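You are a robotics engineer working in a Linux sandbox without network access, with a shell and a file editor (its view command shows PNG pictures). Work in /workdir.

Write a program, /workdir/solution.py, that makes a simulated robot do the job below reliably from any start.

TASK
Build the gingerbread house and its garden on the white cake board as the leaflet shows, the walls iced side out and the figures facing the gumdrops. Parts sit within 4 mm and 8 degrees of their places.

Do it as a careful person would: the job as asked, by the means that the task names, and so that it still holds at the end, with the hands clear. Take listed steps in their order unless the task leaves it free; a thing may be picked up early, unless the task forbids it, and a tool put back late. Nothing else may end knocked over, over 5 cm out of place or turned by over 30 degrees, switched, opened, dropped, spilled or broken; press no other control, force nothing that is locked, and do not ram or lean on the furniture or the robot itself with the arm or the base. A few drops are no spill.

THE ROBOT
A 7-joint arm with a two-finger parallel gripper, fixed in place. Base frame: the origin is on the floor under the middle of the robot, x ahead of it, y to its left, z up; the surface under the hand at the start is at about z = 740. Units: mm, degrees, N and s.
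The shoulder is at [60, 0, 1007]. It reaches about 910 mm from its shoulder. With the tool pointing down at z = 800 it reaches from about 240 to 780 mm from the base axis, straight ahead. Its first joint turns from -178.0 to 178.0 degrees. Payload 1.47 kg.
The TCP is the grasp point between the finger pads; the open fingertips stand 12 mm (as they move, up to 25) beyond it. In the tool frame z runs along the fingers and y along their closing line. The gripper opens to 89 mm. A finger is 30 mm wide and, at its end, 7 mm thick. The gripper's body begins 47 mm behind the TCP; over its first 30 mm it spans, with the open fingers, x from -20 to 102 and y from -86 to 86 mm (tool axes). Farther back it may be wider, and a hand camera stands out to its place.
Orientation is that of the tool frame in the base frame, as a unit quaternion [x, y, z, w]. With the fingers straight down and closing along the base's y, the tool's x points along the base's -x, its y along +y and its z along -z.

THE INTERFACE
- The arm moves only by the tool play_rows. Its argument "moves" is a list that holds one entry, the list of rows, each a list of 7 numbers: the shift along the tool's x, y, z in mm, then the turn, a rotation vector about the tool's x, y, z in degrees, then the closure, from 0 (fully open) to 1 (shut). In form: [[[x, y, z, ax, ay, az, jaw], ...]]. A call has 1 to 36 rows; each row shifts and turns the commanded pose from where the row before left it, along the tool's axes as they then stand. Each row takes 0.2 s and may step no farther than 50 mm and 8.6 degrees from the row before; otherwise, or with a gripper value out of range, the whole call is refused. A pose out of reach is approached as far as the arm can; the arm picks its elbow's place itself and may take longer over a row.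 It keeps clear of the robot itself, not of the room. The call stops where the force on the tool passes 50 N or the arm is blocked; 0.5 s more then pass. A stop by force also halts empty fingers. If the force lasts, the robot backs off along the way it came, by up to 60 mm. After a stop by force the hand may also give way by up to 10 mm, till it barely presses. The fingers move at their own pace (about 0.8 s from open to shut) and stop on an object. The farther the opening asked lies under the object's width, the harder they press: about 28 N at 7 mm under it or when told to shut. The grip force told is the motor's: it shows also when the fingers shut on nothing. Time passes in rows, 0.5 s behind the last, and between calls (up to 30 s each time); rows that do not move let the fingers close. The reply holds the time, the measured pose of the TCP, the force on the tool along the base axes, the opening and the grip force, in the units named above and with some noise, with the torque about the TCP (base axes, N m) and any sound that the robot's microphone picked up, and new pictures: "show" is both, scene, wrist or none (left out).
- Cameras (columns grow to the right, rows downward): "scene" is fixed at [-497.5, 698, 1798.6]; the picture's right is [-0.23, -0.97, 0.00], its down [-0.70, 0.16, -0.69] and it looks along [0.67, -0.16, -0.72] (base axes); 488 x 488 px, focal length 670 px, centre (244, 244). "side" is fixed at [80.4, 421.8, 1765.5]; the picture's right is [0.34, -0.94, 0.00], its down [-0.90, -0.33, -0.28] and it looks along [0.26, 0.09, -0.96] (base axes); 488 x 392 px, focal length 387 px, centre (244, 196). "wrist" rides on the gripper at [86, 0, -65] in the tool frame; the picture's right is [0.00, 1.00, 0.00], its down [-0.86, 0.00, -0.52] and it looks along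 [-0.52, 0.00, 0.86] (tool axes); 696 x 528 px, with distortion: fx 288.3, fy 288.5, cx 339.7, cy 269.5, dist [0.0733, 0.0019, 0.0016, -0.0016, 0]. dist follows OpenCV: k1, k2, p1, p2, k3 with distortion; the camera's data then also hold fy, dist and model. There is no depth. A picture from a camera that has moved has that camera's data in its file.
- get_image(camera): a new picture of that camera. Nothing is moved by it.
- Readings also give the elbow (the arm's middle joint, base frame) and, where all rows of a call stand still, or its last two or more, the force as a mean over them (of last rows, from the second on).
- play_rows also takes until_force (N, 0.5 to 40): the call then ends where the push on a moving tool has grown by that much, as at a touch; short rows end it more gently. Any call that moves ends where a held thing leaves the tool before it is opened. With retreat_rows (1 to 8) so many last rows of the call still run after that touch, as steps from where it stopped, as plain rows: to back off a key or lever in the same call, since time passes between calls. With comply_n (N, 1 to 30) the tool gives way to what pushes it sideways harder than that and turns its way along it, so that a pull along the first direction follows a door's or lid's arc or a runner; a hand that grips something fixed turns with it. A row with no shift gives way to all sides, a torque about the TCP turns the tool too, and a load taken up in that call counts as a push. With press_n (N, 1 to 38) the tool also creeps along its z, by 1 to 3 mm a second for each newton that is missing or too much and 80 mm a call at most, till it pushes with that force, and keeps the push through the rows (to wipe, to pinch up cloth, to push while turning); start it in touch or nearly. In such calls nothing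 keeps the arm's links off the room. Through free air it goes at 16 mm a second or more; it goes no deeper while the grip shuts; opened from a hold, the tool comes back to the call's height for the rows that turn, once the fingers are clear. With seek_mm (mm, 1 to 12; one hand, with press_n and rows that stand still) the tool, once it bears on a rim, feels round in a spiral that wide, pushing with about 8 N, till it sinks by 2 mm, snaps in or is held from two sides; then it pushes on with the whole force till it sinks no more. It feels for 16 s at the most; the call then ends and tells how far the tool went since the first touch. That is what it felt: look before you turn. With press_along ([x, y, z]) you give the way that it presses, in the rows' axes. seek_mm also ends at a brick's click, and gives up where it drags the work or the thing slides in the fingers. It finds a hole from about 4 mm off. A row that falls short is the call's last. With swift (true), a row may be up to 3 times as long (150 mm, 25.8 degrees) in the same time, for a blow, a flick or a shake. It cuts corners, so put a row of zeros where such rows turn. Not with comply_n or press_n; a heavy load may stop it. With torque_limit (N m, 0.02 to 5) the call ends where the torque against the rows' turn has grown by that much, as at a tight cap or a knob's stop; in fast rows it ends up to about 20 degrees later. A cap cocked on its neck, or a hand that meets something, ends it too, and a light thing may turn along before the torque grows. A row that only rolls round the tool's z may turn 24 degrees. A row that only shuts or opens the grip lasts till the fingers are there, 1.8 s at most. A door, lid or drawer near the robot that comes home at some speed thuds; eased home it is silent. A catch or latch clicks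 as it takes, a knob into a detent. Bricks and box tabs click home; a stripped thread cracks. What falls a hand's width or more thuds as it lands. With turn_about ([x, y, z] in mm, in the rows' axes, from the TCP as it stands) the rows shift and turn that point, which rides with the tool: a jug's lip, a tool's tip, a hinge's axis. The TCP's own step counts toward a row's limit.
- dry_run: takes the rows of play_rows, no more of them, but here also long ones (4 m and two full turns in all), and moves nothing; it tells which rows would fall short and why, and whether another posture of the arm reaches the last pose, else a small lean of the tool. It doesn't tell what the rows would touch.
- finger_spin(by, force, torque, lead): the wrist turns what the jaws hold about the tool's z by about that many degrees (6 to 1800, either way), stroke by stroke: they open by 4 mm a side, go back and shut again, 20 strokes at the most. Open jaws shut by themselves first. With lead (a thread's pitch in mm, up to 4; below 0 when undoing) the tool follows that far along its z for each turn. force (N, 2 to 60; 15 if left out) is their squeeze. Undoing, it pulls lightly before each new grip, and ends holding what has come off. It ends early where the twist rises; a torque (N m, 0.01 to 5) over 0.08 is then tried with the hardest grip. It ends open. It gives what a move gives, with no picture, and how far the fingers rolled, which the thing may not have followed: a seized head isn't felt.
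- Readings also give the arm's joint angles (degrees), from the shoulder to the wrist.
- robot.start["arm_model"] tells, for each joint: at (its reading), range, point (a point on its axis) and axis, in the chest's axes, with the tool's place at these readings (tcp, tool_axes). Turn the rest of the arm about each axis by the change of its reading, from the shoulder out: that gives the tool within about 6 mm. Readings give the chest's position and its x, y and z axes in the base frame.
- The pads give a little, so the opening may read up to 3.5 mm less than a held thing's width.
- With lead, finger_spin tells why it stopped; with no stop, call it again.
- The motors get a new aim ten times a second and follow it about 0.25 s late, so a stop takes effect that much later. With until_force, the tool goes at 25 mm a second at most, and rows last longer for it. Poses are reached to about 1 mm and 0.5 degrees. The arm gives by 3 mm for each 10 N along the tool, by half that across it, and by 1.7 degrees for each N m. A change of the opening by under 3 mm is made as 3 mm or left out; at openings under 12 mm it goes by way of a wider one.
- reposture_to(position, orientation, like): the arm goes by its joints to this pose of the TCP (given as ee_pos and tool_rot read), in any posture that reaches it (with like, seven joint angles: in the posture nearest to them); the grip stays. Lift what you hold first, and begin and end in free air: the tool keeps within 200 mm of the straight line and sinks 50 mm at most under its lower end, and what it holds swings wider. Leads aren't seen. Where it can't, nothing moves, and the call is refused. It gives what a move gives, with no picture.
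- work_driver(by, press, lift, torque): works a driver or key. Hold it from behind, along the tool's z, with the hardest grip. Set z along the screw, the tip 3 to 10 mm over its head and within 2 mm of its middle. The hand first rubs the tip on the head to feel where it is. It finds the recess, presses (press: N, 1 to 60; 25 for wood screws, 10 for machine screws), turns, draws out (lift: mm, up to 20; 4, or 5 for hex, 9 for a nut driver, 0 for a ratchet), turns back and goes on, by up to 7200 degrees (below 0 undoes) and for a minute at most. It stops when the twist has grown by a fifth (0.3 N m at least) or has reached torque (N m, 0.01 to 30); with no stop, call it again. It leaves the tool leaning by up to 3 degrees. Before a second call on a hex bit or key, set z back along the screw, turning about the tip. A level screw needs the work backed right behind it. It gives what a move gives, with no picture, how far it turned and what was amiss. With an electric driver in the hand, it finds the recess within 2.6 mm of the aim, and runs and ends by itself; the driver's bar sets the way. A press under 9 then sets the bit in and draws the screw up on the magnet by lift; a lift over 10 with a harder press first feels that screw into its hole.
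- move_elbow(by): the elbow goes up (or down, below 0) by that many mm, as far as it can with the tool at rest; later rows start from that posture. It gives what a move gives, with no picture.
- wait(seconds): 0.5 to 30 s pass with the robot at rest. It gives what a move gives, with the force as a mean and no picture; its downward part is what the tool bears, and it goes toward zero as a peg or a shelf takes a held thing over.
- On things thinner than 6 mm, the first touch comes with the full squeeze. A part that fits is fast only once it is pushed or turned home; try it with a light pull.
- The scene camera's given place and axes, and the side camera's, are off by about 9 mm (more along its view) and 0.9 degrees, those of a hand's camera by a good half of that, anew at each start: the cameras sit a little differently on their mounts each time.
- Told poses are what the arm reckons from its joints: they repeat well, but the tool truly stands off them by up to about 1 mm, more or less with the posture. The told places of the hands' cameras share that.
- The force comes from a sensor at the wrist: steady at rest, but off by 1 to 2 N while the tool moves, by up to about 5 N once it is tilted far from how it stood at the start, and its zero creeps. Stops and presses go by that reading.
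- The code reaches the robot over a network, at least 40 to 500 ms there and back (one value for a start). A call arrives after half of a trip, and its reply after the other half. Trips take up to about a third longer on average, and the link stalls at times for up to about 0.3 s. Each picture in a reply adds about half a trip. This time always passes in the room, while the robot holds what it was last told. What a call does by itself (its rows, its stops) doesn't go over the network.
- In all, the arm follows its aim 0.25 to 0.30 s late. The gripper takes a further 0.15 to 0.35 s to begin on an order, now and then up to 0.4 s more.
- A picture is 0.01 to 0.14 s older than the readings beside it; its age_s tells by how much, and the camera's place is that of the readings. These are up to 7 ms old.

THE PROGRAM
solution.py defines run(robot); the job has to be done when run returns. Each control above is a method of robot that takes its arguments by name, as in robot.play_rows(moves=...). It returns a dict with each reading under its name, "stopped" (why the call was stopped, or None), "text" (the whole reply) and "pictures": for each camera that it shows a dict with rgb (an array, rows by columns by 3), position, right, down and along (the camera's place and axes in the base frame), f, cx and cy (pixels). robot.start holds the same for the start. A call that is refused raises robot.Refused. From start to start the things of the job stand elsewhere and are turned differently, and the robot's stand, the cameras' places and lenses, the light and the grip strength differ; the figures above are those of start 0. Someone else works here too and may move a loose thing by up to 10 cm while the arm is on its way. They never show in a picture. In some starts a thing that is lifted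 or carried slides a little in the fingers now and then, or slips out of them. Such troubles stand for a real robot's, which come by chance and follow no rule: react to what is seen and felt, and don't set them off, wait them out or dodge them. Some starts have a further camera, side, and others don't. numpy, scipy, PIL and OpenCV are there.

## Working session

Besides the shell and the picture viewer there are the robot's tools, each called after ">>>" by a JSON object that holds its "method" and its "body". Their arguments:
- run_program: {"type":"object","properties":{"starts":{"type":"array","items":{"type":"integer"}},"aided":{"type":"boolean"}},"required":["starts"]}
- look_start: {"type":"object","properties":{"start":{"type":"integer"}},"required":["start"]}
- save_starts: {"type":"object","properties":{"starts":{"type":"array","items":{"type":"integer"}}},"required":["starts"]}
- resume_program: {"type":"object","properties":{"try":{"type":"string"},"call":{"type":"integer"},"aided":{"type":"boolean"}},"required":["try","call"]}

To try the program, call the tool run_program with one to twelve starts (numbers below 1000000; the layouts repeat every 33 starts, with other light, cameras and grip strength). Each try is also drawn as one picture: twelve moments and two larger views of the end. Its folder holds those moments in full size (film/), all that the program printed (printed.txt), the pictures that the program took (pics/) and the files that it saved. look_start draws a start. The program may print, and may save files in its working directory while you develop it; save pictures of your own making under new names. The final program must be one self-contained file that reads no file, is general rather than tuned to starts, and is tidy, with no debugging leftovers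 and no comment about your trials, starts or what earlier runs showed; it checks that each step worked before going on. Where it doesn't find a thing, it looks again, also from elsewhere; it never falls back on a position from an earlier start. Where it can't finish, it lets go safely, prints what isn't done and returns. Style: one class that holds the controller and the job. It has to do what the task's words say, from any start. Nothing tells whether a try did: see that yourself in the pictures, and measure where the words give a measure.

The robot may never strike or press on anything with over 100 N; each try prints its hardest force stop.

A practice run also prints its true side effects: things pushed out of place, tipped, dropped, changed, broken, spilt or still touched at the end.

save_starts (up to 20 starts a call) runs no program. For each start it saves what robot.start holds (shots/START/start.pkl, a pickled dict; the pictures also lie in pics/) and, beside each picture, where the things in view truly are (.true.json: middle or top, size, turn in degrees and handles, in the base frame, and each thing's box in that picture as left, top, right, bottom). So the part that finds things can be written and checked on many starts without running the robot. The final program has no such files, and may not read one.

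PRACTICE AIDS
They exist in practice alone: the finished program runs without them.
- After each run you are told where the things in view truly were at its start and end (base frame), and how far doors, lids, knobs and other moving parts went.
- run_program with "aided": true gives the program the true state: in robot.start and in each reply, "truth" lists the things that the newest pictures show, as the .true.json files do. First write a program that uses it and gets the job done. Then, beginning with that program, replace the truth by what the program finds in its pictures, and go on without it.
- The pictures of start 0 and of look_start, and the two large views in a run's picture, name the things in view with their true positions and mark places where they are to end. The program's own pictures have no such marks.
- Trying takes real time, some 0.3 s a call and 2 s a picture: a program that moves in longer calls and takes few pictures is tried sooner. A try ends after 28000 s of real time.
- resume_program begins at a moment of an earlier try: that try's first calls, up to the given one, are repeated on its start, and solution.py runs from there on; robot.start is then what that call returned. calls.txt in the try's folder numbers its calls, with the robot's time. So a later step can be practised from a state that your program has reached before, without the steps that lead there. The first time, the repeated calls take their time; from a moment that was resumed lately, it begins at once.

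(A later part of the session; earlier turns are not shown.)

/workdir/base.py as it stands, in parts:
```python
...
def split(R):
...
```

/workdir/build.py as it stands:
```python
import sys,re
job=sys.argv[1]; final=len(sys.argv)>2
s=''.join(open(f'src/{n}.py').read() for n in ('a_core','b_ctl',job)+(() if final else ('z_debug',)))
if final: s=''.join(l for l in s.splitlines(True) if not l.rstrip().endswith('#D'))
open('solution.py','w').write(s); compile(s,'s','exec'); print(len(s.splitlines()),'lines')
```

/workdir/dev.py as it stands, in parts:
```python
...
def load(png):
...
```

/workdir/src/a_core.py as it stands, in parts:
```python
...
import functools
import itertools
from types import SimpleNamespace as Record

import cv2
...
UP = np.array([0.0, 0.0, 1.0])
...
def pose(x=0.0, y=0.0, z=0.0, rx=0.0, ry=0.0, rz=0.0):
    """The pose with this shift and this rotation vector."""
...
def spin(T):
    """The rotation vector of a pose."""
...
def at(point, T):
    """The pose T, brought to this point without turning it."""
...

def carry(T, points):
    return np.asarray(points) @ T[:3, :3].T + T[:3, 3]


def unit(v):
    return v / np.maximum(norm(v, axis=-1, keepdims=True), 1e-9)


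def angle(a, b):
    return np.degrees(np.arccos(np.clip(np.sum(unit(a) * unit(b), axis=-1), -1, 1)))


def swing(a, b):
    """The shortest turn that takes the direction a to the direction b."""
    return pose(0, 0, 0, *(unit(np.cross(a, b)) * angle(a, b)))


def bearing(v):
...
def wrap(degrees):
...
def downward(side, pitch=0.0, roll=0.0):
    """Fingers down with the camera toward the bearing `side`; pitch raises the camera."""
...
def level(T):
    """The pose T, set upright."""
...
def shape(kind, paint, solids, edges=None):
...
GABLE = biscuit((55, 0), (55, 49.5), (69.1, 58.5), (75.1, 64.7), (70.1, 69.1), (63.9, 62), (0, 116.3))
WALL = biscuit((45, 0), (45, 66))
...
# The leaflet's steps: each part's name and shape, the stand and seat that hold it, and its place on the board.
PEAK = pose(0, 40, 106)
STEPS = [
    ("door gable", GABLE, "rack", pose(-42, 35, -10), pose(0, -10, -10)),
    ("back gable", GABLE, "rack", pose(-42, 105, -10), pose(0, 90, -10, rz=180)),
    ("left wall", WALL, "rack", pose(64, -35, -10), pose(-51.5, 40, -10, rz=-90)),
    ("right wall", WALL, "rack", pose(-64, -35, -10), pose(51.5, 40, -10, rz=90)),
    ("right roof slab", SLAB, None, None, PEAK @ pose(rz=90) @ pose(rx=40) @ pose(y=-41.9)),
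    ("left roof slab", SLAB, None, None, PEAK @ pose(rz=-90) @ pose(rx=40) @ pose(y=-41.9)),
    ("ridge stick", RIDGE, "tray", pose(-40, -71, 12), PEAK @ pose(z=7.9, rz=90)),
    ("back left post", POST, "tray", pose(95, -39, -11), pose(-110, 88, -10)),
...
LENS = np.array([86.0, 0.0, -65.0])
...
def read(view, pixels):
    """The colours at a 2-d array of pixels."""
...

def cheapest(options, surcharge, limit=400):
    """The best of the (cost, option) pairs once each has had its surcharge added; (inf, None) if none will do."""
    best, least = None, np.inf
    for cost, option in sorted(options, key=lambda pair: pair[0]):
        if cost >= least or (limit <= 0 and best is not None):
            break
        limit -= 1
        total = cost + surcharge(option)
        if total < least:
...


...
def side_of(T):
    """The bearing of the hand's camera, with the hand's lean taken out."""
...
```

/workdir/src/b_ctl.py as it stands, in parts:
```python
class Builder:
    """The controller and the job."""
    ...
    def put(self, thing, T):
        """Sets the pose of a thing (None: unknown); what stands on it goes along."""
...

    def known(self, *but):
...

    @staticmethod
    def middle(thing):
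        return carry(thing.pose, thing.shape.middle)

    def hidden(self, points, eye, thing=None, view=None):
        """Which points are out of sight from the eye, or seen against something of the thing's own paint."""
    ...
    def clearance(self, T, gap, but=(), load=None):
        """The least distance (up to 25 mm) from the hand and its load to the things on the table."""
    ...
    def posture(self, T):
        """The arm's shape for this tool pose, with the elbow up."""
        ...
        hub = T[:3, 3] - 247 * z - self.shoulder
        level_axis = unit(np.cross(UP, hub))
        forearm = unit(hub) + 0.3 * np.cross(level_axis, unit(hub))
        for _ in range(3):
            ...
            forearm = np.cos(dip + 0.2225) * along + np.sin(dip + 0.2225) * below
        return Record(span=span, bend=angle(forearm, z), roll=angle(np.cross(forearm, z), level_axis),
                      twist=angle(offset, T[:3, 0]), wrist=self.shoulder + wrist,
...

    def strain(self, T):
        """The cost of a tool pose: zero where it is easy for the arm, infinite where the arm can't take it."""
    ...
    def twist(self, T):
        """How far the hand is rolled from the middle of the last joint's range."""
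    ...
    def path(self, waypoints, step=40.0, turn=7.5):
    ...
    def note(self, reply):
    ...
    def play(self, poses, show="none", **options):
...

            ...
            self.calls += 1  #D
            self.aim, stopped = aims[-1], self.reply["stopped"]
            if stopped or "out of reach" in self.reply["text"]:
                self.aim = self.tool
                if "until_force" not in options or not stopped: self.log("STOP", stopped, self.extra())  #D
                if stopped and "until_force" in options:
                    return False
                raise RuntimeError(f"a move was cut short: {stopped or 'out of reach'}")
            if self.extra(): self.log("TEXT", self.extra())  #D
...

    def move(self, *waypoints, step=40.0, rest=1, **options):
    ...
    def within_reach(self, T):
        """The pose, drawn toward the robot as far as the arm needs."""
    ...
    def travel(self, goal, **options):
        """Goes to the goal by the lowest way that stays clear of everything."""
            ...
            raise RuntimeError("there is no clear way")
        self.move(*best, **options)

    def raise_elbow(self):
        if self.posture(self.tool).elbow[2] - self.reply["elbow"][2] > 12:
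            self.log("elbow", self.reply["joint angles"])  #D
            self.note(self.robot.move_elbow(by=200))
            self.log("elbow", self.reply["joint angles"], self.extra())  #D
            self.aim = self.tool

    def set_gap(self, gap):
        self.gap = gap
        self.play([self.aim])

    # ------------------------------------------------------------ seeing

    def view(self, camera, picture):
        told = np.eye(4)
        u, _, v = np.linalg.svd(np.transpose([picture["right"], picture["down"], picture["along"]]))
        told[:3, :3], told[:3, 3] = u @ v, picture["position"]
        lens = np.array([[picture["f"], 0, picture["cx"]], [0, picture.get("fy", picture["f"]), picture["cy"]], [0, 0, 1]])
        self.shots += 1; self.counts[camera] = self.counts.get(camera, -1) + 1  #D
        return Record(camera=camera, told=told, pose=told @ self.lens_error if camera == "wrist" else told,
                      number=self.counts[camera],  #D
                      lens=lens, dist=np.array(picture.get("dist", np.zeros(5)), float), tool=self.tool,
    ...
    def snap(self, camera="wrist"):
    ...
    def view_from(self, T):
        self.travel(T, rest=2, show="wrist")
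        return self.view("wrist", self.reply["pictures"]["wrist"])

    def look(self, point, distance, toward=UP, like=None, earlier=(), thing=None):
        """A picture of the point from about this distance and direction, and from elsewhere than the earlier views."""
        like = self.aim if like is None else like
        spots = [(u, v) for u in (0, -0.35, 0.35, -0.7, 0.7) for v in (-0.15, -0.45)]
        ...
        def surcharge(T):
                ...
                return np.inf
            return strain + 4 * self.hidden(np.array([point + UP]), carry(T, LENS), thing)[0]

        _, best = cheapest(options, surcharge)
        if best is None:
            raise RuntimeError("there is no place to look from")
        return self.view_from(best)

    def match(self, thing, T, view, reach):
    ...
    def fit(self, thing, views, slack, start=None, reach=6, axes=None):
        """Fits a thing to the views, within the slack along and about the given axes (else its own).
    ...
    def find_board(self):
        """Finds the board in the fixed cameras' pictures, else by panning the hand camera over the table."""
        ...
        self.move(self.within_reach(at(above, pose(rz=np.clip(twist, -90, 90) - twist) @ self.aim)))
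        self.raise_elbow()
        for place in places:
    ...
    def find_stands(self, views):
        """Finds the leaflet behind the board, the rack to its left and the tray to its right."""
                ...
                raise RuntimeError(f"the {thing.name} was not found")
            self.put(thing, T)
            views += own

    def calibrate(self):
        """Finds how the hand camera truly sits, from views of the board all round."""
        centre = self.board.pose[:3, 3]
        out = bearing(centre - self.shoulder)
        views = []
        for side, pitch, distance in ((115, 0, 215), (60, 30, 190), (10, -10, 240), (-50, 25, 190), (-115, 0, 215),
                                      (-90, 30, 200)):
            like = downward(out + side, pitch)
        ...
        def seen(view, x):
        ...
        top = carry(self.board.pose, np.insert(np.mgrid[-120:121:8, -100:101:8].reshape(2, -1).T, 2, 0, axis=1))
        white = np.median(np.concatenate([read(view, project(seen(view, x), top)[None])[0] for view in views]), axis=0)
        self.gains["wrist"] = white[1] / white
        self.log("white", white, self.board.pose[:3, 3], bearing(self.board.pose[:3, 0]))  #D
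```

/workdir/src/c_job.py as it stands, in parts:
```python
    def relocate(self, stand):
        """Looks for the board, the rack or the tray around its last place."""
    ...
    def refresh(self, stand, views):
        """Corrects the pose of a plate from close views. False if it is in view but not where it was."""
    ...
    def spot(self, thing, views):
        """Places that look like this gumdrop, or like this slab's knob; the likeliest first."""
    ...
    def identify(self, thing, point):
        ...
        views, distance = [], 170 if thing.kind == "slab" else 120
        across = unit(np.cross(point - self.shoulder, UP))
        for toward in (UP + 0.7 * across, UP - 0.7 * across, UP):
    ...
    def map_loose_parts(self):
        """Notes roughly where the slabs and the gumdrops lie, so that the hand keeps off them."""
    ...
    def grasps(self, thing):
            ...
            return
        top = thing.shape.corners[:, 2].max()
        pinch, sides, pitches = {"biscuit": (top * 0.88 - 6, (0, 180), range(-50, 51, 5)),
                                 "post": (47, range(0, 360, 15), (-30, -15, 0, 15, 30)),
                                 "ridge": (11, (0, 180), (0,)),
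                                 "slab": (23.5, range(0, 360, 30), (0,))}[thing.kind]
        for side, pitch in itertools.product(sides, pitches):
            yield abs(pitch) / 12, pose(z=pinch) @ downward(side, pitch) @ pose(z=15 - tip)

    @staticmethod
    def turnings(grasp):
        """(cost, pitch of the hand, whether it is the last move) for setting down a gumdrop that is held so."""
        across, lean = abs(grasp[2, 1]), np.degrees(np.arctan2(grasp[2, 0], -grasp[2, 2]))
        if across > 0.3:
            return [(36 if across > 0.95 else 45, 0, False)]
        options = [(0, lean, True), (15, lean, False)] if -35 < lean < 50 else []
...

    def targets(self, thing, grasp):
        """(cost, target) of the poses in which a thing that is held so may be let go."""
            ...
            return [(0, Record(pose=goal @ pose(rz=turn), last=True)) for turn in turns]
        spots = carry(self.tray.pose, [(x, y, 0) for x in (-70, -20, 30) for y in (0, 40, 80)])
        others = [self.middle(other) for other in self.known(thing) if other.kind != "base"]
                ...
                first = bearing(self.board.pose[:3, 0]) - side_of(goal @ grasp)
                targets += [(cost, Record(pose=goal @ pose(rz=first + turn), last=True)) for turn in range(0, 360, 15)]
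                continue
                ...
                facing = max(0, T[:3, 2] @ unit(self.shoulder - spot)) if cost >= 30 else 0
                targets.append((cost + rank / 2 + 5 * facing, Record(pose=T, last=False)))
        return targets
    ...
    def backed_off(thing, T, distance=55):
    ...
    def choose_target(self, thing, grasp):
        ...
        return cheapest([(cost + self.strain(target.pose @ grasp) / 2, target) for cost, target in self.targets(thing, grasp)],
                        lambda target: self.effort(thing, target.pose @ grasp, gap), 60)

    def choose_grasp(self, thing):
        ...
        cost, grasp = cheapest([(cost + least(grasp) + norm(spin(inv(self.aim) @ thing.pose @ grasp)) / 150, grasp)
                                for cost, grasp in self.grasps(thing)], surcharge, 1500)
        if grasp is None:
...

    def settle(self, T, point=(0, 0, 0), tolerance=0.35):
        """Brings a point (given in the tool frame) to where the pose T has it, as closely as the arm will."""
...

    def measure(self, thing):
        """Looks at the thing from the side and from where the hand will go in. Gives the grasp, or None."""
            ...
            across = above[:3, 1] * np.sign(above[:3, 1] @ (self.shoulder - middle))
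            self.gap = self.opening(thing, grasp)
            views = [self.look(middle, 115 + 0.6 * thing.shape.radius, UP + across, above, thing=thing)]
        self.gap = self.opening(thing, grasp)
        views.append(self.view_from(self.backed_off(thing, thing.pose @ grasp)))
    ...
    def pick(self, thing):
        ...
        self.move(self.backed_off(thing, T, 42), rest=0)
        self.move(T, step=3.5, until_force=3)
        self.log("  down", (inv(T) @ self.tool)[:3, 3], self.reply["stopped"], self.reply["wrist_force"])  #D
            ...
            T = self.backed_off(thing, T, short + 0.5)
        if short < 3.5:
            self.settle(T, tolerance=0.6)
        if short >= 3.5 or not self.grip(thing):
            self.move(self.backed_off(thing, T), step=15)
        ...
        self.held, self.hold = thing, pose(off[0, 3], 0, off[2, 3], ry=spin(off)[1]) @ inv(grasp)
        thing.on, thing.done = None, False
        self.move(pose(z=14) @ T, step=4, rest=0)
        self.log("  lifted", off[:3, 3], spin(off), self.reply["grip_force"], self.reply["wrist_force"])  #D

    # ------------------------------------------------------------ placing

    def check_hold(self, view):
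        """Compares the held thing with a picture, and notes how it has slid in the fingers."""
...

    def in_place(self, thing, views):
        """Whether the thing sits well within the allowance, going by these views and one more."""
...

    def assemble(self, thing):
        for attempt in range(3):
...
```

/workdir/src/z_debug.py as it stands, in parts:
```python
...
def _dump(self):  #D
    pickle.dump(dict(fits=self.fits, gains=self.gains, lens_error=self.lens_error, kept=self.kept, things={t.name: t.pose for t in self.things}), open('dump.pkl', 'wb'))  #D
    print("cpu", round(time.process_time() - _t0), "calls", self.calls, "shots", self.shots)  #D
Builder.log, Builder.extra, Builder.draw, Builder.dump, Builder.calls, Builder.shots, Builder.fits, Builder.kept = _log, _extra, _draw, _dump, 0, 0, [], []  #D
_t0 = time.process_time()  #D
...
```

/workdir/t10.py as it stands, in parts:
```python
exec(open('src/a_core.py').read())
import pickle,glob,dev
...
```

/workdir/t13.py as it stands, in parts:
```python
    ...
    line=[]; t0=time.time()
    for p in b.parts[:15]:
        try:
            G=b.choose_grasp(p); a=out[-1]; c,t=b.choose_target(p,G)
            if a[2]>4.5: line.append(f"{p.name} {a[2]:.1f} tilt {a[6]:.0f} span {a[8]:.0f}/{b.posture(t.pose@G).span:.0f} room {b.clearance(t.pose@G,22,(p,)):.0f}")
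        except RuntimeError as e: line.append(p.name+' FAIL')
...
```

View /workdir/v/a.png

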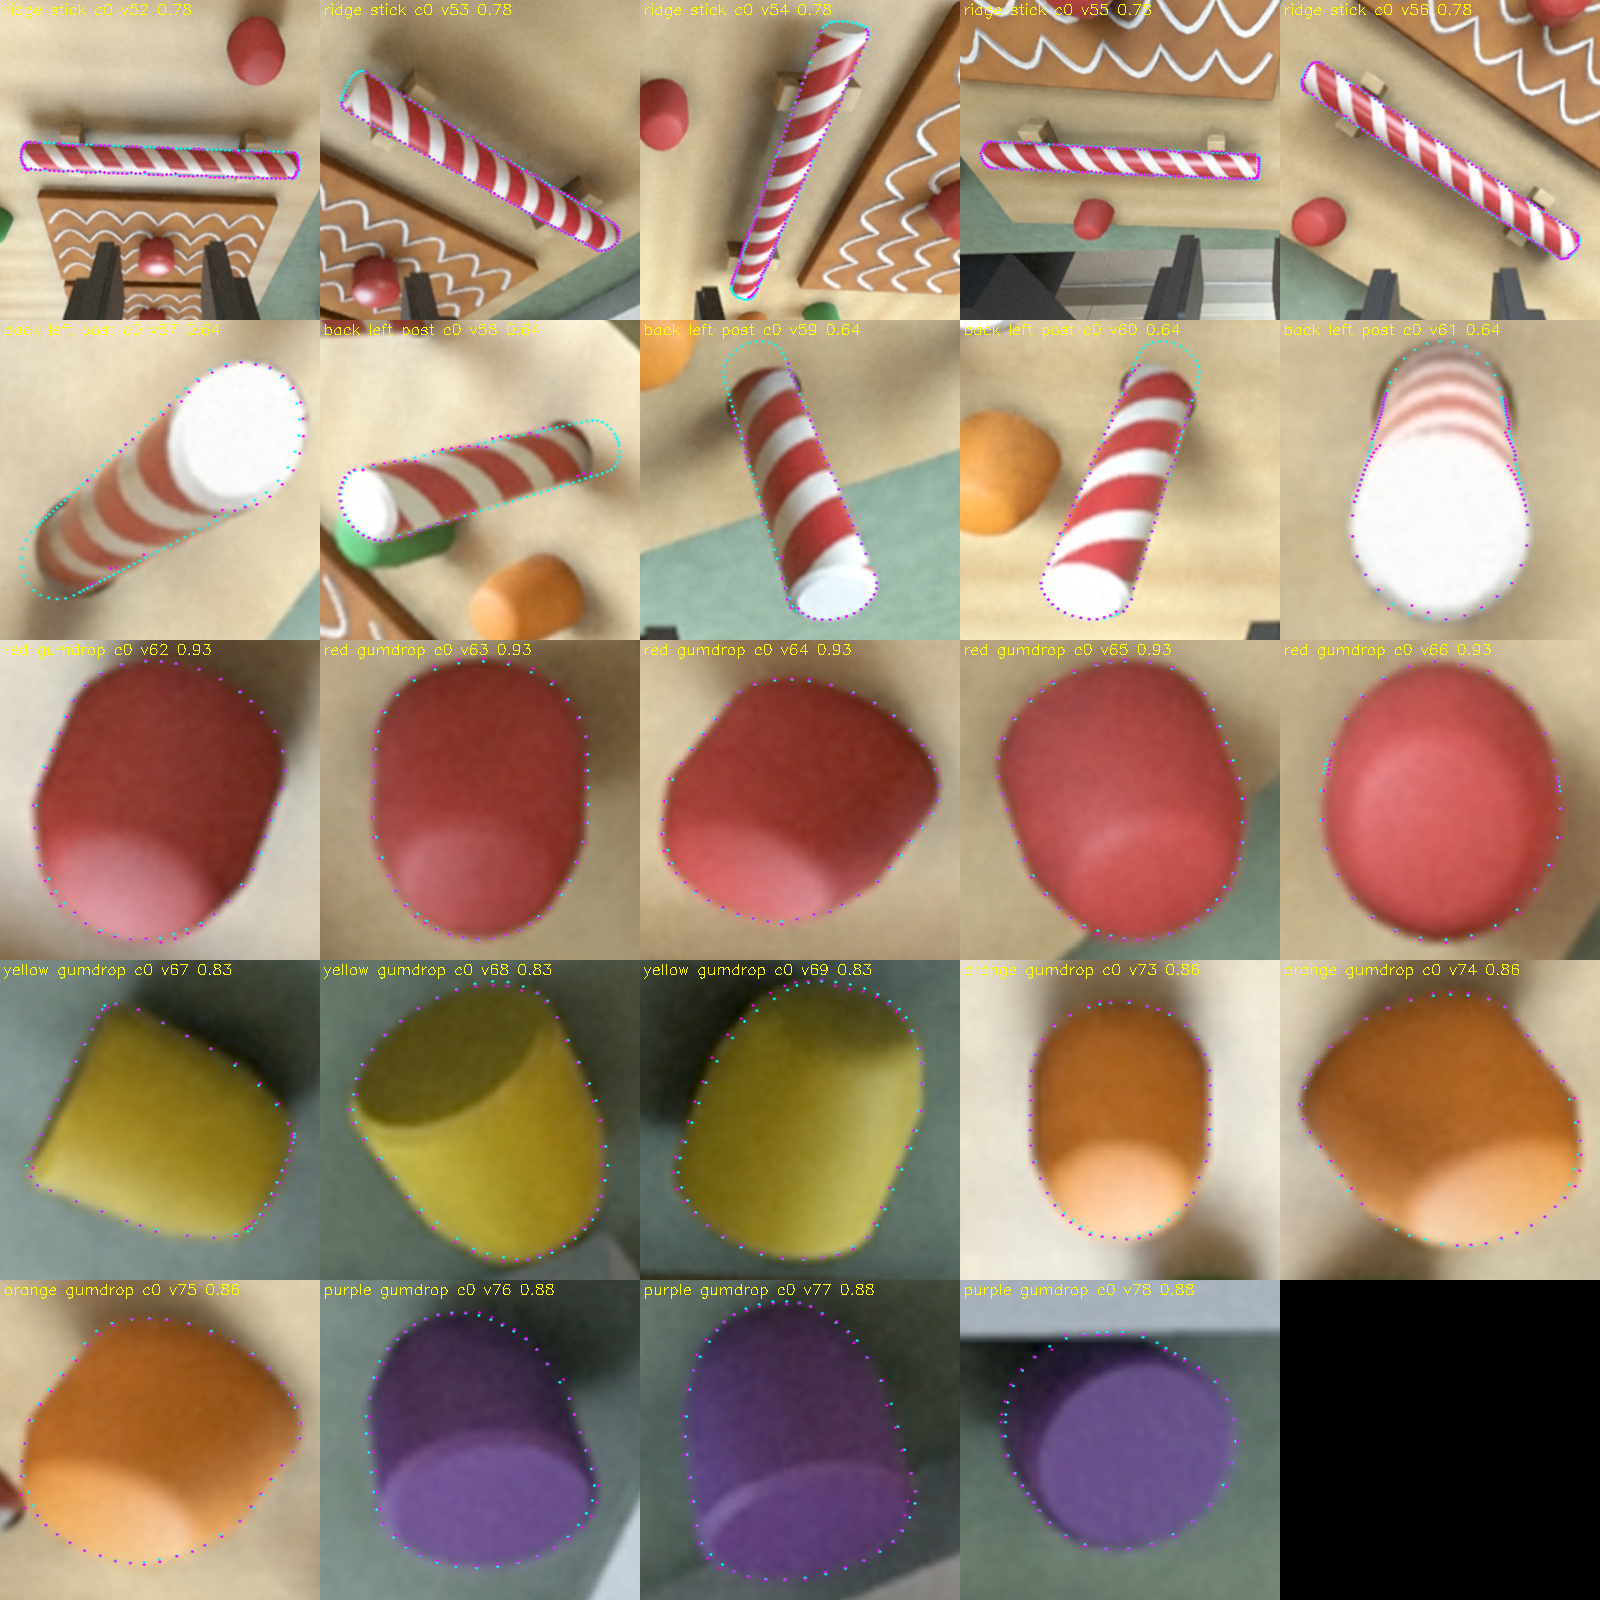

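```bash
cd /workdir && python - <<'E'
s=open('src/a_core.py').read()
s=s.replace("PEAK = pose(0, 40, 106)","PEAK = pose(0, 40, 106.3)").replace("pose(y=-41.9)","pose(y=-42.8)").replace("pose(z=7.9, rz=90)","pose(z=6.5, rz=90)")
s=s.replace('''def carry(T, points):''','''def about(point, T):
    """The turn T, made about this point."""
    return pose(*point) @ T @ pose(*np.negative(point))


def carry(T, points):''')
open('src/a_core.py','w').write(s)

s=open('src/b_ctl.py').read()
s=s.replace('''            self.aim, stopped = aims[-1], self.reply["stopped"]
''','''            self.aim, stopped = aims[-1], self.reply["stopped"]
            self.watch()  #D
            if self.held is not None and self.reply["grip_force"] < 0.5:
                self.log("LOST", stopped, self.extra(), self.reply["finger_gap"], self.reply["grip_force"])  #D
                self.aim, self.held = self.tool, None
                raise RuntimeError("it slipped out of the fingers")
''')
a=s.index("        self.move(*best, **options)"); b=s.index("    def set_gap")
s=s[:a]+'''        self.move(*best, **options)

    def tidy_arm(self):
        """Brings the elbow back up, and unwinds the shoulder in free air where it has wound itself round."""
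        def wound():
            return abs(self.reply["joint angles"][2]) > 70

        if wound() or self.posture(self.tool).elbow[2] - self.reply["elbow"][2] > 12:
            self.log("elbow", self.reply["joint angles"])  #D
            self.note(self.robot.move_elbow(by=200))
            self.log("elbow", self.reply["joint angles"], self.extra())  #D
            self.aim = self.tool
        if wound():
            above = at((*self.aim[:2, 3], self.table + 400), self.aim)
            self.travel(self.within_reach(above))
            joints = self.reply["joint angles"]
            like = [bearing(self.posture(self.tool).wrist - self.shoulder), 0, 0, joints[3], 0, joints[5], -self.twist(self.aim)]
            self.note(self.robot.reposture_to(position=self.reply["ee_pos"], orientation=self.reply["tool_rot"],
                                              like=[float(joint) for joint in like]))
            self.log("unwound", self.reply["joint angles"], self.extra())  #D
            self.aim = self.tool

'''+s[b:]
s=s.replace("self.raise_elbow()","self.tidy_arm()")
s=s.replace('''        self.travel(T, rest=2, show="wrist")
        return self.view("wrist", self.reply["pictures"]["wrist"])
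''','''        self.travel(T, rest=2, show="wrist")
        return self.latest()

    def latest(self):
        return self.view("wrist", self.reply["pictures"]["wrist"])
''')
s=s.replace('''            return strain + 4 * self.hidden(np.array([point + UP]), carry(T, LENS), thing)[0]

        _, best = cheapest(options, surcharge)
        if best is None:
            raise RuntimeError("there is no place to look from")
        return self.view_from(best)
''','''            blocked = self.hidden(np.array([point + UP]), carry(T, LENS), thing)[0]
            return 2 * strain + max(0, self.posture(T).roll - 25) / 20 + 4 * blocked

        _, best = cheapest(options, surcharge)
        if best is None:
            raise RuntimeError("there is no place to look from")
        if abs(self.reply["joint angles"][2]) > 60:
            self.tidy_arm()
        return self.view_from(best)
''')
s=s.replace('''            self.put(thing, T)
            views += own

    def calibrate(self):
        """Finds how the hand camera truly sits, from views of the board all round."""
        centre = self.board.pose[:3, 3]
        out = bearing(centre - self.shoulder)
        views = []
''','''            self.put(thing, T)
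            views = views + own
        return views

    def calibrate(self, far_views):
        """Finds how the hand camera truly sits, from these views of the board and from close ones all round."""
        centre = self.board.pose[:3, 3]
        out = bearing(centre - self.shoulder)
        views = list(far_views)
''')
s=s.replace('''        self.log("white", white, self.board.pose[:3, 3], bearing(self.board.pose[:3, 0]))  #D
''','''        self.log("white", white, self.board.pose[:3, 3], bearing(self.board.pose[:3, 0]))  #D
        far_views = [seen(view, x) for view in far_views]
        for thing, height in ((self.leaflet, 0), (self.rack, 16), (self.tray, 16)):
            start = at((*thing.pose[:2, 3], self.table + height), level(thing.pose))
            self.put(thing, self.fit(thing, far_views, (9, 9, 1, 0, 0, 3), start, 8)[0])
''')
s=s.replace("for view in views]), axis=0)\n        self.gains","for view in views[-6:]]), axis=0)\n        self.gains")
open('src/b_ctl.py','w').write(s)

s=open('src/c_job.py').read()
a=s.index("        top = thing.shape.corners[:, 2].max()"); b=s.index("    @staticmethod\n    def turnings")
s=s[:a]+'''        top = thing.shape.corners[:, 2].max()
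        pinch, sides, pitches = {"biscuit": (top * 0.88 - 6, (0, 180), range(-50, 51, 5)),
                                 "post": (47, range(0, 360, 15), range(-30, 41, 10)),
                                 "ridge": (12, (0, 180), (0,)),
                                 "slab": (23.5, range(0, 360, 30), (0, -15, 15, -25, 25))}[thing.kind]
        for side, pitch in itertools.product(sides, pitches):
            grasp = pose(z=pinch) @ downward(side, pitch) @ pose(z=15 - tip)
            if thing.kind == "slab":
                grasp = grasp @ pose(x=-pitch / 4)
                corners = carry(grasp, [(-15, 0, tip), (15, 0, tip)])
                grasp = pose(z=8.5 - corners[:, 2].min()) @ grasp
            yield abs(pitch) / (6 if thing.kind == "slab" else 12), grasp

'''+s[b:]
a=s.index("    def targets(self"); b=s.index("        spots = carry(self.tray.pose, [(x, y, 0)")
s=s[:a]+'''    def free_seats(self, thing):
        """(stand, seat) of the empty slots and holes off the board that would take the thing."""
        return [(getattr(self, stand), seat) for _, form, stand, seat, _ in STEPS
                if form is thing.shape and stand and not any(
                    norm(other.pose[:3, 3] - carry(getattr(self, stand).pose, seat[:3, 3])) < 10
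                    for other in self.known(self.held) if other.shape is form)]

    def targets(self, thing, grasp):
        """(cost, target) of the poses in which a thing that is held so may be let go.

        Those off the board are stops on the way, where the hand takes a new hold."""
        goal = self.board.pose @ thing.goal
        if thing.kind != "gumdrop":
            turns = {"post": range(0, 360, 15), "ridge": (0, 180)}.get(thing.kind, (0,))
            places = [(0, self.board, thing.goal)]
            places += [(8 + norm((stand.pose @ seat)[:2, 3] - self.shoulder[:2]) / 100, stand, seat)
                       for stand, seat in self.free_seats(thing)]
            return [(cost, Record(pose=stand.pose @ seat @ pose(rz=turn), stand=stand))
                    for cost, stand, seat in places for turn in turns]
'''+s[b:]
s=s.replace("Record(pose=goal @ pose(rz=first + turn), last=True)","Record(pose=goal @ pose(rz=first + turn), stand=self.board)").replace("Record(pose=T, last=False)","Record(pose=T, stand=self.tray)")
a=s.index("    def settle(self"); b=s.index("    def measure(self")
s=s[:a]+'''    def settle(self, T, point, tolerance, axes=np.eye(4)):
        """Goes to the tool pose T, with a point of the tool frame within the tolerances along the axes.

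        The motors go by coarse steps, so the hand rocks a little about the point until they happen to suit."""
        for k in range(8):
            self.move(T @ about(point, pose(rx=0.5 * np.sin(2.4 * k), ry=0.5 * np.cos(2.4 * k) * bool(k))))
            error = (carry(self.tool, point) - carry(T, point)) @ axes[:3, :3]
            if norm(error / tolerance) < 1 + k / 8:
                break
        return error

'''+s[b:]
s=s.replace('''        self.gap = self.opening(thing, grasp)
        views.append(self.view_from(self.backed_off(thing, thing.pose @ grasp)))
''','''            if thing.on is not None and not self.refresh(thing.on, views):
                return None
        self.gap = self.opening(thing, grasp)
        views.append(self.view_from(self.backed_off(thing, thing.pose @ grasp)))
''')
s=s.replace("self.raise_elbow()","self.tidy_arm()")
s=s.replace("self.move(T, step=3.5, until_force=3)","self.move(T, step=3.5, until_force=2.5)")
s=s.replace('''        if short < 3.5:
            self.settle(T, tolerance=0.6)
''','''        if short < 3.5:
            self.settle(T, (0, 0, 0), (1.2, 0.8, 0.6 if thing.kind == "ridge" else 1.2), T)
''')
s=s.replace('''        thing.on, thing.done = None, False
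        self.move(pose(z=14) @ T, step=4, rest=0)
''','''        thing.on, thing.done = None, False
        self.check_hold(self.snap(), False)  #D
        self.move(pose(z=14) @ self.aim, step=4, rest=0)
''')
a=s.index("    def check_hold"); b=s.index("    def in_place")
s=s[:a]+'''    def check_hold(self, view, apply=True):
        """Compares the held thing with a picture, and notes how it has slid in the fingers."""
        thing = self.held
        pads = view.tool @ pose(z=12)
        still, expected = self.fit(thing, [view], (0.3, 0.3, 0.3, 0.25, 0.3, 0.25), reach=3, axes=pads)
        slid, score = self.fit(thing, [view], (3, 0.3, 3, 0.3, 3, 0.3), reach=14, axes=pads)
        D = inv(pads) @ slid @ inv(thing.pose) @ pads; E = inv(pads) @ still @ inv(thing.pose) @ pads  #D
        self.log("  hold", expected, E[:3, 3], spin(E), "loose", score, D[:3, 3], spin(D), self.reply["grip_force"])  #D
        if not apply: return True  #D
        steady = score < max(expected + 0.15, 0.4)
        if not steady: self.log("SLID")  #D
        if not steady or thing.kind == "post":
            self.put(thing, still if steady else slid)
            self.hold = inv(view.tool) @ thing.pose
        return steady

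    def bring(self, T, **options):
        """Moves the held thing to the pose T."""
        return self.move(T @ inv(self.hold), **options)

    def easiest(self, *poses):
        """The number of the pose of the held thing that suits the arm best and leaves the hand most room."""
        tools = [T @ inv(self.hold) for T in poses]
        return int(np.argmin([self.strain(T) - self.clearance(T, self.gap) / 10 for T in tools]))

    def press_home(self, target):
        """Lowers the held thing, which is in its slot or hole, to the bottom."""
        for force in (1.2, 1.8):
            if self.bring(target @ pose(z=-0.8), step=1.0, until_force=force, rest=0):
                break
            if (inv(target) @ self.held.pose)[2, 3] < 2:
                break
        self.log("  seated", (inv(target) @ self.held.pose)[:3, 3], self.reply["stopped"] and "STOP", self.reply["wrist_force"])  #D

    def feel_in(self, T, point, depth, play, tries):
        """Lowers a point of the held thing by `depth` under the rim, which it meets at the pose T.

        The point has this much play along T's x and y. Where it meets the rim, the likeliest spot left is tried."""
        shifts = np.mgrid[-3:3.1:0.2, -3:3.1:0.2].reshape(2, -1).T
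        odds = 1 / (1 + np.sum((shifts / 0.5) ** 2, axis=1)) ** 2
        fits = np.exp(-np.sum(((shifts[:, None] - shifts) / play) ** 4, axis=2))
        axes, rim_height = level(T), carry(T, point)[2]
        self.bring(pose(z=3) @ T, step=2.5, until_force=1.5, rest=0)
        for attempt in range(tries):
            shift = shifts[np.argmax(fits @ odds - 1e-4 * norm(shifts, axis=1))]
            above = pose(*(axes[:3, :2] @ shift + 2.5 * UP)) @ T
            error = self.settle(above @ inv(self.hold), carry(self.hold, point), (*np.multiply(play, 0.4), 2), axes)
            free = self.move(pose(z=-2.5 - depth) @ self.aim, step=0.7, until_force=0.9, rest=0)
            sunk = rim_height - carry(self.held.pose, point)[2]
            self.log("  peck", shift, shift + error[:2], sunk, "free" if free else "STOP", self.reply["wrist_force"])  #D
            if free or sunk > 2.3:
                return pose(*(axes[:3, :2] @ (shift + error[:2])))
            odds *= 1 - 0.85 * np.exp(-np.sum(((shifts - shift - error[:2]) / play) ** 4, axis=1))
            self.move(pose(z=3) @ self.aim, step=3, rest=0)
        raise RuntimeError("it does not go in")

    def insert(self, target):
        """Sets the held post or biscuit into its hole or slot.

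        A gable or a figure goes in by one corner, which then slides to the end of the slot."""
        thing = self.held
        if thing.kind == "post" or thing.shape is WALL:
            play = (0.55, 0.55) if thing.kind == "post" else (9, 0.8)
            self.press_home(self.feel_in(target @ pose(z=10), (0, 0, 0), 4.5, play, 9 if thing.kind == "post" else 4) @ target)
            return
        half = thing.shape.corners[0, 0]
        tilt, depth = (4, 5.5) if thing.shape is GABLE else (10, 3.5)

        def cornered(end, along, height, tilt):
            return target @ pose(end * along, 0, height) @ about((end * half, 0, 0), pose(ry=end * tilt))

        end = (1, -1)[self.easiest(*(cornered(end, 0, 5, tilt) for end in (1, -1)))]
        target = self.feel_in(cornered(end, -3, 10, tilt), (end * half, 0, 0), depth, (9, 0.8), 3) @ target
        way = [cornered(end, 2, 10 - depth, tilt), cornered(end, 2, 8.5 - depth, tilt / 2), cornered(end, 1.5, 3.5, 0)]
        steps = [T @ inv(self.hold) for T in way]
        free = self.play(self.path(steps, 1.5, 1.2), until_force=2.5)
        self.log("  slid in", free, (inv(target) @ thing.pose)[:3, 3], self.reply["wrist_force"])  #D
        self.press_home(target)

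    def lay(self, target, up):
        """Lowers the held thing along `up` until it rests."""
        above = pose(*(5 * up)) @ target
        self.bring(above, step=3, until_force=1.5, rest=0)
        self.settle(above @ inv(self.hold), self.hold[:3, 3], (0.6, 0.6, 2), target)
        self.move(pose(*(-7 * up)) @ self.aim, step=0.8, until_force=0.9, rest=0)
        self.log("  laid", (inv(target) @ self.held.pose)[:3, 3], self.reply["stopped"] and "STOP", self.reply["wrist_force"])  #D

    def hover(self, stand, seat, offset):
        """Holds the thing off its seat, and checks both the hold and the stand in a picture. Gives the seat's pose."""
        for _ in range(3):
            view = self.view_from(stand.pose @ seat @ offset @ inv(self.hold))
            steady = self.check_hold(view)
            if not self.refresh(stand, [view]):
                self.relocate(stand)
            elif steady:
                break
        return stand.pose @ seat

    def place(self, thing):
        _, target = self.choose_target(thing, inv(self.hold))
        if target is None:
            raise RuntimeError("the hand can't get to its place")
        stand = target.stand
        seat = inv(stand.pose) @ target.pose @ pose(y=2 * (thing.kind == "slab"))
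        up = (stand.pose @ seat)[:3, 2] if thing.kind == "slab" else UP
        self.log("  place", thing.name, stand.name, "side", wrap(side_of(target.pose @ inv(self.hold)) - bearing(self.board.pose[:3, 0])), "tilt", angle((target.pose @ inv(self.hold))[:3, 2], -UP), "room", self.clearance(target.pose @ inv(self.hold), 25))  #D
        if thing.shape is WALL and stand is self.board:
            # A wall passes down between the gables askew, where it has more room.
            entries = [pose(-3.3 * end, 3, 14) @ about((45 * end, 0, 0), pose(rz=-22 * end)) for end in (1, -1)]
            entry = entries[self.easiest(*(target.pose @ entry for entry in entries))]
            T = self.hover(stand, seat, pose(z=104) @ entry)
            if not self.bring(T @ entry, step=3.5, until_force=1.5):
                raise RuntimeError("it caught on the way down")
            self.play(self.path([T @ pose(z=14) @ inv(self.hold)], 4, 4))
            T = self.hover(stand, seat, pose(z=14))
        else:
            T = self.hover(stand, seat, pose(*(22 * up @ target.pose[:3, :3])))
        if thing.kind in ("biscuit", "post"):
            self.insert(T)
        else:
            self.lay(T, up)
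        self.let_go(T)
        if thing.kind != "gumdrop" or stand is self.board:
            thing.on = stand
        if stand is self.board:
            self.put(thing, self.board.pose @ thing.goal)
            thing.done = self.in_place(thing, [self.latest()])

    def let_go(self, T):
        thing, self.held = self.held, None
        self.put(thing, T)
        self.set_gap(self.opening(thing, inv(self.hold)))
        self.move(self.backed_off(thing, self.aim), step=12, rest=2, show="wrist")

'''+s[b:]
a=s.index("    def assemble(self");
s=s[:a]+'''    def retreat(self):
        """Draws the hand straight up out of a tight spot."""
        if self.clearance(self.aim, self.gap) < 20 or self.held is not None:
            self.move(self.within_reach(pose(z=40) @ self.aim), step=10)

    def assemble(self, thing):
        for attempt in range(6 if thing.kind == "gumdrop" else 4):
            self.log("==", thing.name, attempt)  #D
            try:
                if self.held is None:
                    self.pick(thing)
                if self.held is not None:
                    self.place(thing)
            except RuntimeError as error:
                self.log("ERROR", error, [l for l in traceback.format_exc().split("\\n") if ", in " in l][-3:])  #D
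                self.retreat()
            if thing.done:
                return
        if self.held is not None:
            raise RuntimeError("stuck")

    def build(self):
        self.gap = 30
        views = self.find_stands([self.find_board()])
        self.floor = self.table + 60
        self.calibrate(views)
        self.map_loose_parts()
        for part in self.parts:
            self.assemble(part)
        print("not done:", [part.name for part in self.parts if not part.done])


def run(robot):
    b = Builder(robot)
    try:
        b.build()
    finally:
        b.dump()


'''
open('src/c_job.py','w').write(s)

s=open('src/z_debug.py').read()
s=s.replace("Builder.log, Builder.extra","""def _watch(self):  #D
    self.trail.append((self.calls, self.reply["time"], self.tool, self.reply["joint angles"], self.reply["wrist_force"], self.reply["grip_force"], self.reply["finger_gap"], self.held and self.held.name, self.hold, self.reply.get("truth")))  #D
    truth = self.reply.get("truth")  #D
    if truth and self.held is not None and self.held.kind != "gumdrop" and self.reply.get("pictures"):  #D
        things = truth["things"] if isinstance(truth, dict) else truth  #D
        mid = self.middle(self.held); t = min(things, key=lambda t: norm(t["centre"] - mid))  #D
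        self.log("    truth", t["name"], (t["centre"] - mid) @ self.tool[:3, :3])  #D
Builder.watch, Builder.trail = _watch, []  #D
Builder.log, Builder.extra""").replace("kept=self.kept,","kept=self.kept, trail=self.trail,")
open('src/z_debug.py','w').write(s)

s=open('t13.py').read()
s=s.replace('''    for p in b.parts[:15]:
        try:
            G=b.choose_grasp(p); a=out[-1]; c,t=b.choose_target(p,G)
''','''    for p in b.parts:
        try:
            if p.kind=='gumdrop': b.put(p,b.tray.pose@pose(0,30,9.5))
            G=b.choose_grasp(p); a=out[-1]; c,t=b.choose_target(p,G)
            if t.stand is not b.board:
                line.append(f"{p.name} RELAY tilt {a[6]:.0f} span {a[8]:.0f}"); b.put(p,t.pose); G=b.choose_grasp(p); a=out[-1]; c,t=b.choose_target(p,G)
                if t.stand is not b.board: line.append('AGAIN')
''')
open('t13.py','w').write(s)
E
python build.py c_job; python t13.py 0 1 3 7 30; python -c "
import json,glob;print(json.load(open(glob.glob('shots/0/pics/*scene.true.json')[0]))['things'][1])"
```

```text
1402 lines
0 63.2 ['back gable RELAY tilt 50 span 633', 'back gable 5.5 tilt 20 span 618/622 room 25']
1 61.6 ['front left post 4.9 tilt 10 span 591/232 room 9', 'front right post 4.7 tilt 10 span 594/255 room 5']
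3 58.8 ['back gable 8.3 tilt 45 span 638/606 room 25', 'front right post 5.8 tilt 10 span 625/371 room 9']
7 61.5 ['back gable 9.2 tilt 45 span 638/614 room 25', 'front right post 4.7 tilt 10 span 601/354 room 9']
30 66.1 ['back gable 6.6 tilt 35 span 630/607 room 25', 'front right post 10.4 tilt 40 span 557/368 room 5']
{'name': 'back gable', 'centre': [200.0, 783.0, 804.0], 'size': [152.0, 7.0, 116.0], 'yaw': -45.0, 'tilt': 0, 'foot_top_z': [746.0, 862.0], 'box': [72, 336, 132, 408]}
```

```bash
cd /workdir && python -m cProfile -s cumtime t13.py 1 | head -40 | cut -c1-150
```

```text
1 99.9 ['front left post 4.9 tilt 10 span 591/232 room 9', 'front right post 4.7 tilt 10 span 594/255 room 5']
         76434086 function calls (76419192 primitive calls) in 100.813 seconds

   Ordered by: cumulative time

   ncalls  tottime  percall  cumtime  percall filename:lineno(function)
    380/1    0.035    0.000  100.819  100.819 {built-in method builtins.exec}
        1    0.001    0.001  100.819  100.819 t13.py:1(<module>)
       20    0.067    0.003   97.508    4.875 <string>:1073(choose_grasp)
   322/40    0.043    0.000   96.296    2.407 <string>:381(cheapest)
     7362    0.120    0.000   95.093    0.013 <string>:1077(surcharge)
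    13583    0.319    0.000   72.499    0.005 <string>:1059(effort)
      302    0.172    0.001   60.686    0.201 <string>:1068(choose_target)
   110338    7.968    0.000   49.398    0.000 <string>:509(posture)
    33072   17.385    0.001   46.024    0.001 <string>:490(clearance)
    77244    0.417    0.000   45.876    0.001 <string>:527(strain)
     6221    0.033    0.000   36.429    0.006 <string>:1071(<lambda>)
   408431    6.826    0.000   22.505    0.000 numeric.py:1556(cross)
  1908555    5.866    0.000   17.557    0.000 <string>:52(unit)
   408423    2.367    0.000   14.412    0.000 <string>:56(angle)
  1225510    3.795    0.000   14.254    0.000 numeric.py:1482(moveaxis)
  2256842    7.903    0.000   13.273    0.000 _linalg.py:2623(norm)
    77244    0.392    0.000   10.849    0.000 <string>:534(twist)
    77389    0.401    0.000   10.242    0.000 <string>:403(side_of)
    77389    0.579    0.000    9.594    0.000 <string>:60(swing)
  2451057    5.685    0.000    8.849    0.000 numeric.py:1420(normalize_axis_tuple)
  3995853    7.844    0.000    7.844    0.000 {method 'reduce' of 'numpy.ufunc' objects}
   318248    1.417    0.000    4.864    0.000 <string>:23(pose)
   712679    0.597    0.000    3.178    0.000 fromnumeric.py:2589(all)
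      302    0.315    0.001    3.162    0.010 <string>:1021(targets)
   722305    0.962    0.000    2.616    0.000 fromnumeric.py:89(_wrapreduction_any_all)
   408423    0.529    0.000    2.600    0.000 fromnumeric.py:2241(clip)
   318248    2.364    0.000    2.364    0.000 {Rodrigues}
    41126    0.262    0.000    2.355    0.000 <string>:73(downward)
   421516    0.299    0.000    2.136    0.000 fromnumeric.py:51(_wrapfunc)
   408423    0.563    0.000    2.013    0.000 fromnumeric.py:2338(sum)
    67806    1.831    0.000    1.844    0.000 <string>:48(carry)
       56    0.005    0.000    1.825    0.033 __init__.py:1(<module>)
   520943    0.849    0.000    1.824    0.000 fromnumeric.py:69(_wrapreduction)
   716873    0.395    0.000    1.793    0.000 {method 'any' of 'numpy.ndarray' objects}
```

```bash
cd /workdir && python - <<'E'
import re
s=open('src/a_core.py').read()
s=s.replace('''def unit(v):
    return v / np.maximum(norm(v, axis=-1, keepdims=True), 1e-9)


def angle(a, b):
    return np.degrees(np.arccos(np.clip(np.sum(unit(a) * unit(b), axis=-1), -1, 1)))
''','''def unit(v):
    return v / np.sqrt((v * v).sum(axis=-1, keepdims=True) + 1e-18)


def cross(a, b):
    """The cross product of two single vectors; much quicker than numpy's."""
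    return np.array([a[1] * b[2] - a[2] * b[1], a[2] * b[0] - a[0] * b[2], a[0] * b[1] - a[1] * b[0]])


def angle(a, b):
    return math.degrees(math.atan2(math.hypot(*cross(a, b)), np.dot(a, b)))
''').replace("import itertools\n","import itertools\nimport math\n").replace("unit(np.cross(a, b)) * angle(a, b)","unit(cross(a, b)) * angle(a, b)")
s=s.replace('''def cheapest(options, surcharge, limit=400):
    """The best of the (cost, option) pairs once each has had its surcharge added; (inf, None) if none will do."""
    best, least = None, np.inf
    for cost, option in sorted(options, key=lambda pair: pair[0]):
        if cost >= least or (limit <= 0 and best is not None):
            break
        limit -= 1
''','''def cheapest(options, surcharge, usual=0.0):
    """The best of the (cost, option) pairs once each has had its surcharge added; (inf, None) if none will do.

    The search ends where an option would need less than the usual surcharge to win."""
    best, least = None, np.inf
    for cost, option in sorted(options, key=lambda pair: pair[0]):
        if cost + usual >= least:
            break
''')
open('src/a_core.py','w').write(s)
s=open('src/b_ctl.py').read()
s=s.replace("unit(np.cross(UP, hub))","unit(cross(UP, hub))").replace("np.cross(level_axis, unit(hub))","cross(level_axis, unit(hub))").replace("np.cross(forearm, z)","cross(forearm, z)")
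open('src/b_ctl.py','w').write(s)
s=open('src/c_job.py').read()
s=s.replace("lambda target: self.effort(thing, target.pose @ grasp, gap), 60)","lambda target: self.effort(thing, target.pose @ grasp, gap), 1.5)").replace("surcharge, 1500)","surcharge, 3.5 if thing.kind == \"gumdrop\" else 1.5)").replace("np.cross(point - self.shoulder, UP)","cross(point - self.shoulder, UP)")
open('src/c_job.py','w').write(s)
E
python build.py c_job; (python t13.py 0 1 2 3 4 5 6 7 8 9 10 11 12 13 14 15 16 > v/p1.txt & python t13.py 17 18 19 20 21 22 23 24 25 26 27 28 29 30 31 32 > v/p2.txt; wait); cat v/p1.txt v/p2.txt
```

```text
1409 lines
0 7.2 ['back gable RELAY tilt 50 span 633', 'back gable 5.5 tilt 20 span 618/622 room 25']
1 7.9 ['front left post 4.9 tilt 10 span 591/232 room 9', 'front right post 4.7 tilt 10 span 594/255 room 5']
2 7.0 ['front left post 4.7 tilt 10 span 566/280 room 5', 'front right post 4.9 tilt 10 span 598/257 room 9']
3 6.2 ['back gable 8.3 tilt 45 span 638/606 room 25', 'front right post 5.8 tilt 10 span 625/371 room 9']
4 6.8 ['back gable 8.1 tilt 30 span 636/618 room 25']
5 6.5 ['front left post 4.9 tilt 10 span 576/302 room 9', 'front right post 4.9 tilt 10 span 603/297 room 9']
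6 6.9 ['front left post 4.9 tilt 10 span 507/237 room 9', 'front right post 4.9 tilt 10 span 547/230 room 9']
7 6.8 ['back gable 9.2 tilt 45 span 638/614 room 25', 'front right post 4.7 tilt 10 span 601/354 room 9']
8 5.8 []
9 5.5 []
10 7.0 ['back gable 8.1 tilt 30 span 636/618 room 25', 'front right post 5.3 tilt 10 span 625/399 room 9']
11 6.9 []
12 6.7 ['back gable 4.9 tilt 30 span 620/605 room 25', 'front left post 4.7 tilt 10 span 618/400 room 9', 'front right post 7.4 tilt 40 span 612/379 room 4']
13 6.9 ['front left post 4.9 tilt 10 span 570/298 room 9', 'front right post 4.8 tilt 10 span 595/296 room 9']
14 6.6 ['front left post 4.9 tilt 10 span 544/302 room 9', 'front right post 4.7 tilt 10 span 591/297 room 9']
15 7.7 ['front left post 4.5 tilt 10 span 524/299 room 9', 'front right post 4.7 tilt 10 span 556/283 room 9']
16 6.7 ['front left post 4.9 tilt 10 span 588/297 room 9', 'front right post 4.8 tilt 10 span 600/302 room 9']
17 7.4 ['front left post 5.0 tilt 10 span 582/297 room 9', 'front right post 5.0 tilt 10 span 597/302 room 9']
18 6.8 ['back gable RELAY tilt 50 span 633', 'back gable 5.5 tilt 20 span 618/622 room 25']
19 7.1 ['front right post 4.8 tilt 10 span 467/220 room 9']
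20 7.3 ['front left post 4.6 tilt 10 span 561/313 room 9', 'front right post 4.7 tilt 10 span 597/299 room 9']
21 6.7 ['front left post 4.7 tilt 10 span 505/299 room 9', 'front right post 4.6 tilt 10 span 549/283 room 9']
22 7.0 ['front right post 4.7 tilt 10 span 568/283 room 9']
23 6.4 []
24 5.9 ['back gable 4.7 tilt 30 span 620/586 room 25', 'front right post 7.4 tilt 40 span 595/357 room 5']
25 6.8 []
26 6.3 ['front left post 5.0 tilt 10 span 595/297 room 9', 'front right post 4.9 tilt 10 span 599/303 room 9']
27 6.9 ['front left post 4.7 tilt 10 span 617/397 room 9', 'front right post 6.9 tilt 40 span 590/392 room 4']
28 7.3 []
29 7.6 ['front left post 4.9 tilt 10 span 567/302 room 9', 'front right post 4.8 tilt 10 span 602/297 room 9']
30 5.9 ['back gable 6.6 tilt 35 span 630/607 room 25', 'front right post 10.4 tilt 40 span 557/368 room 5']
31 7.3 ['front left post 4.9 tilt 10 span 533/284 room 5', 'front right post 4.9 tilt 10 span 574/258 room 9']
32 6.3 ['back gable 4.7 tilt 30 span 620/584 room 25', 'front right post 6.5 tilt 10 span 632/380 room 9']
```

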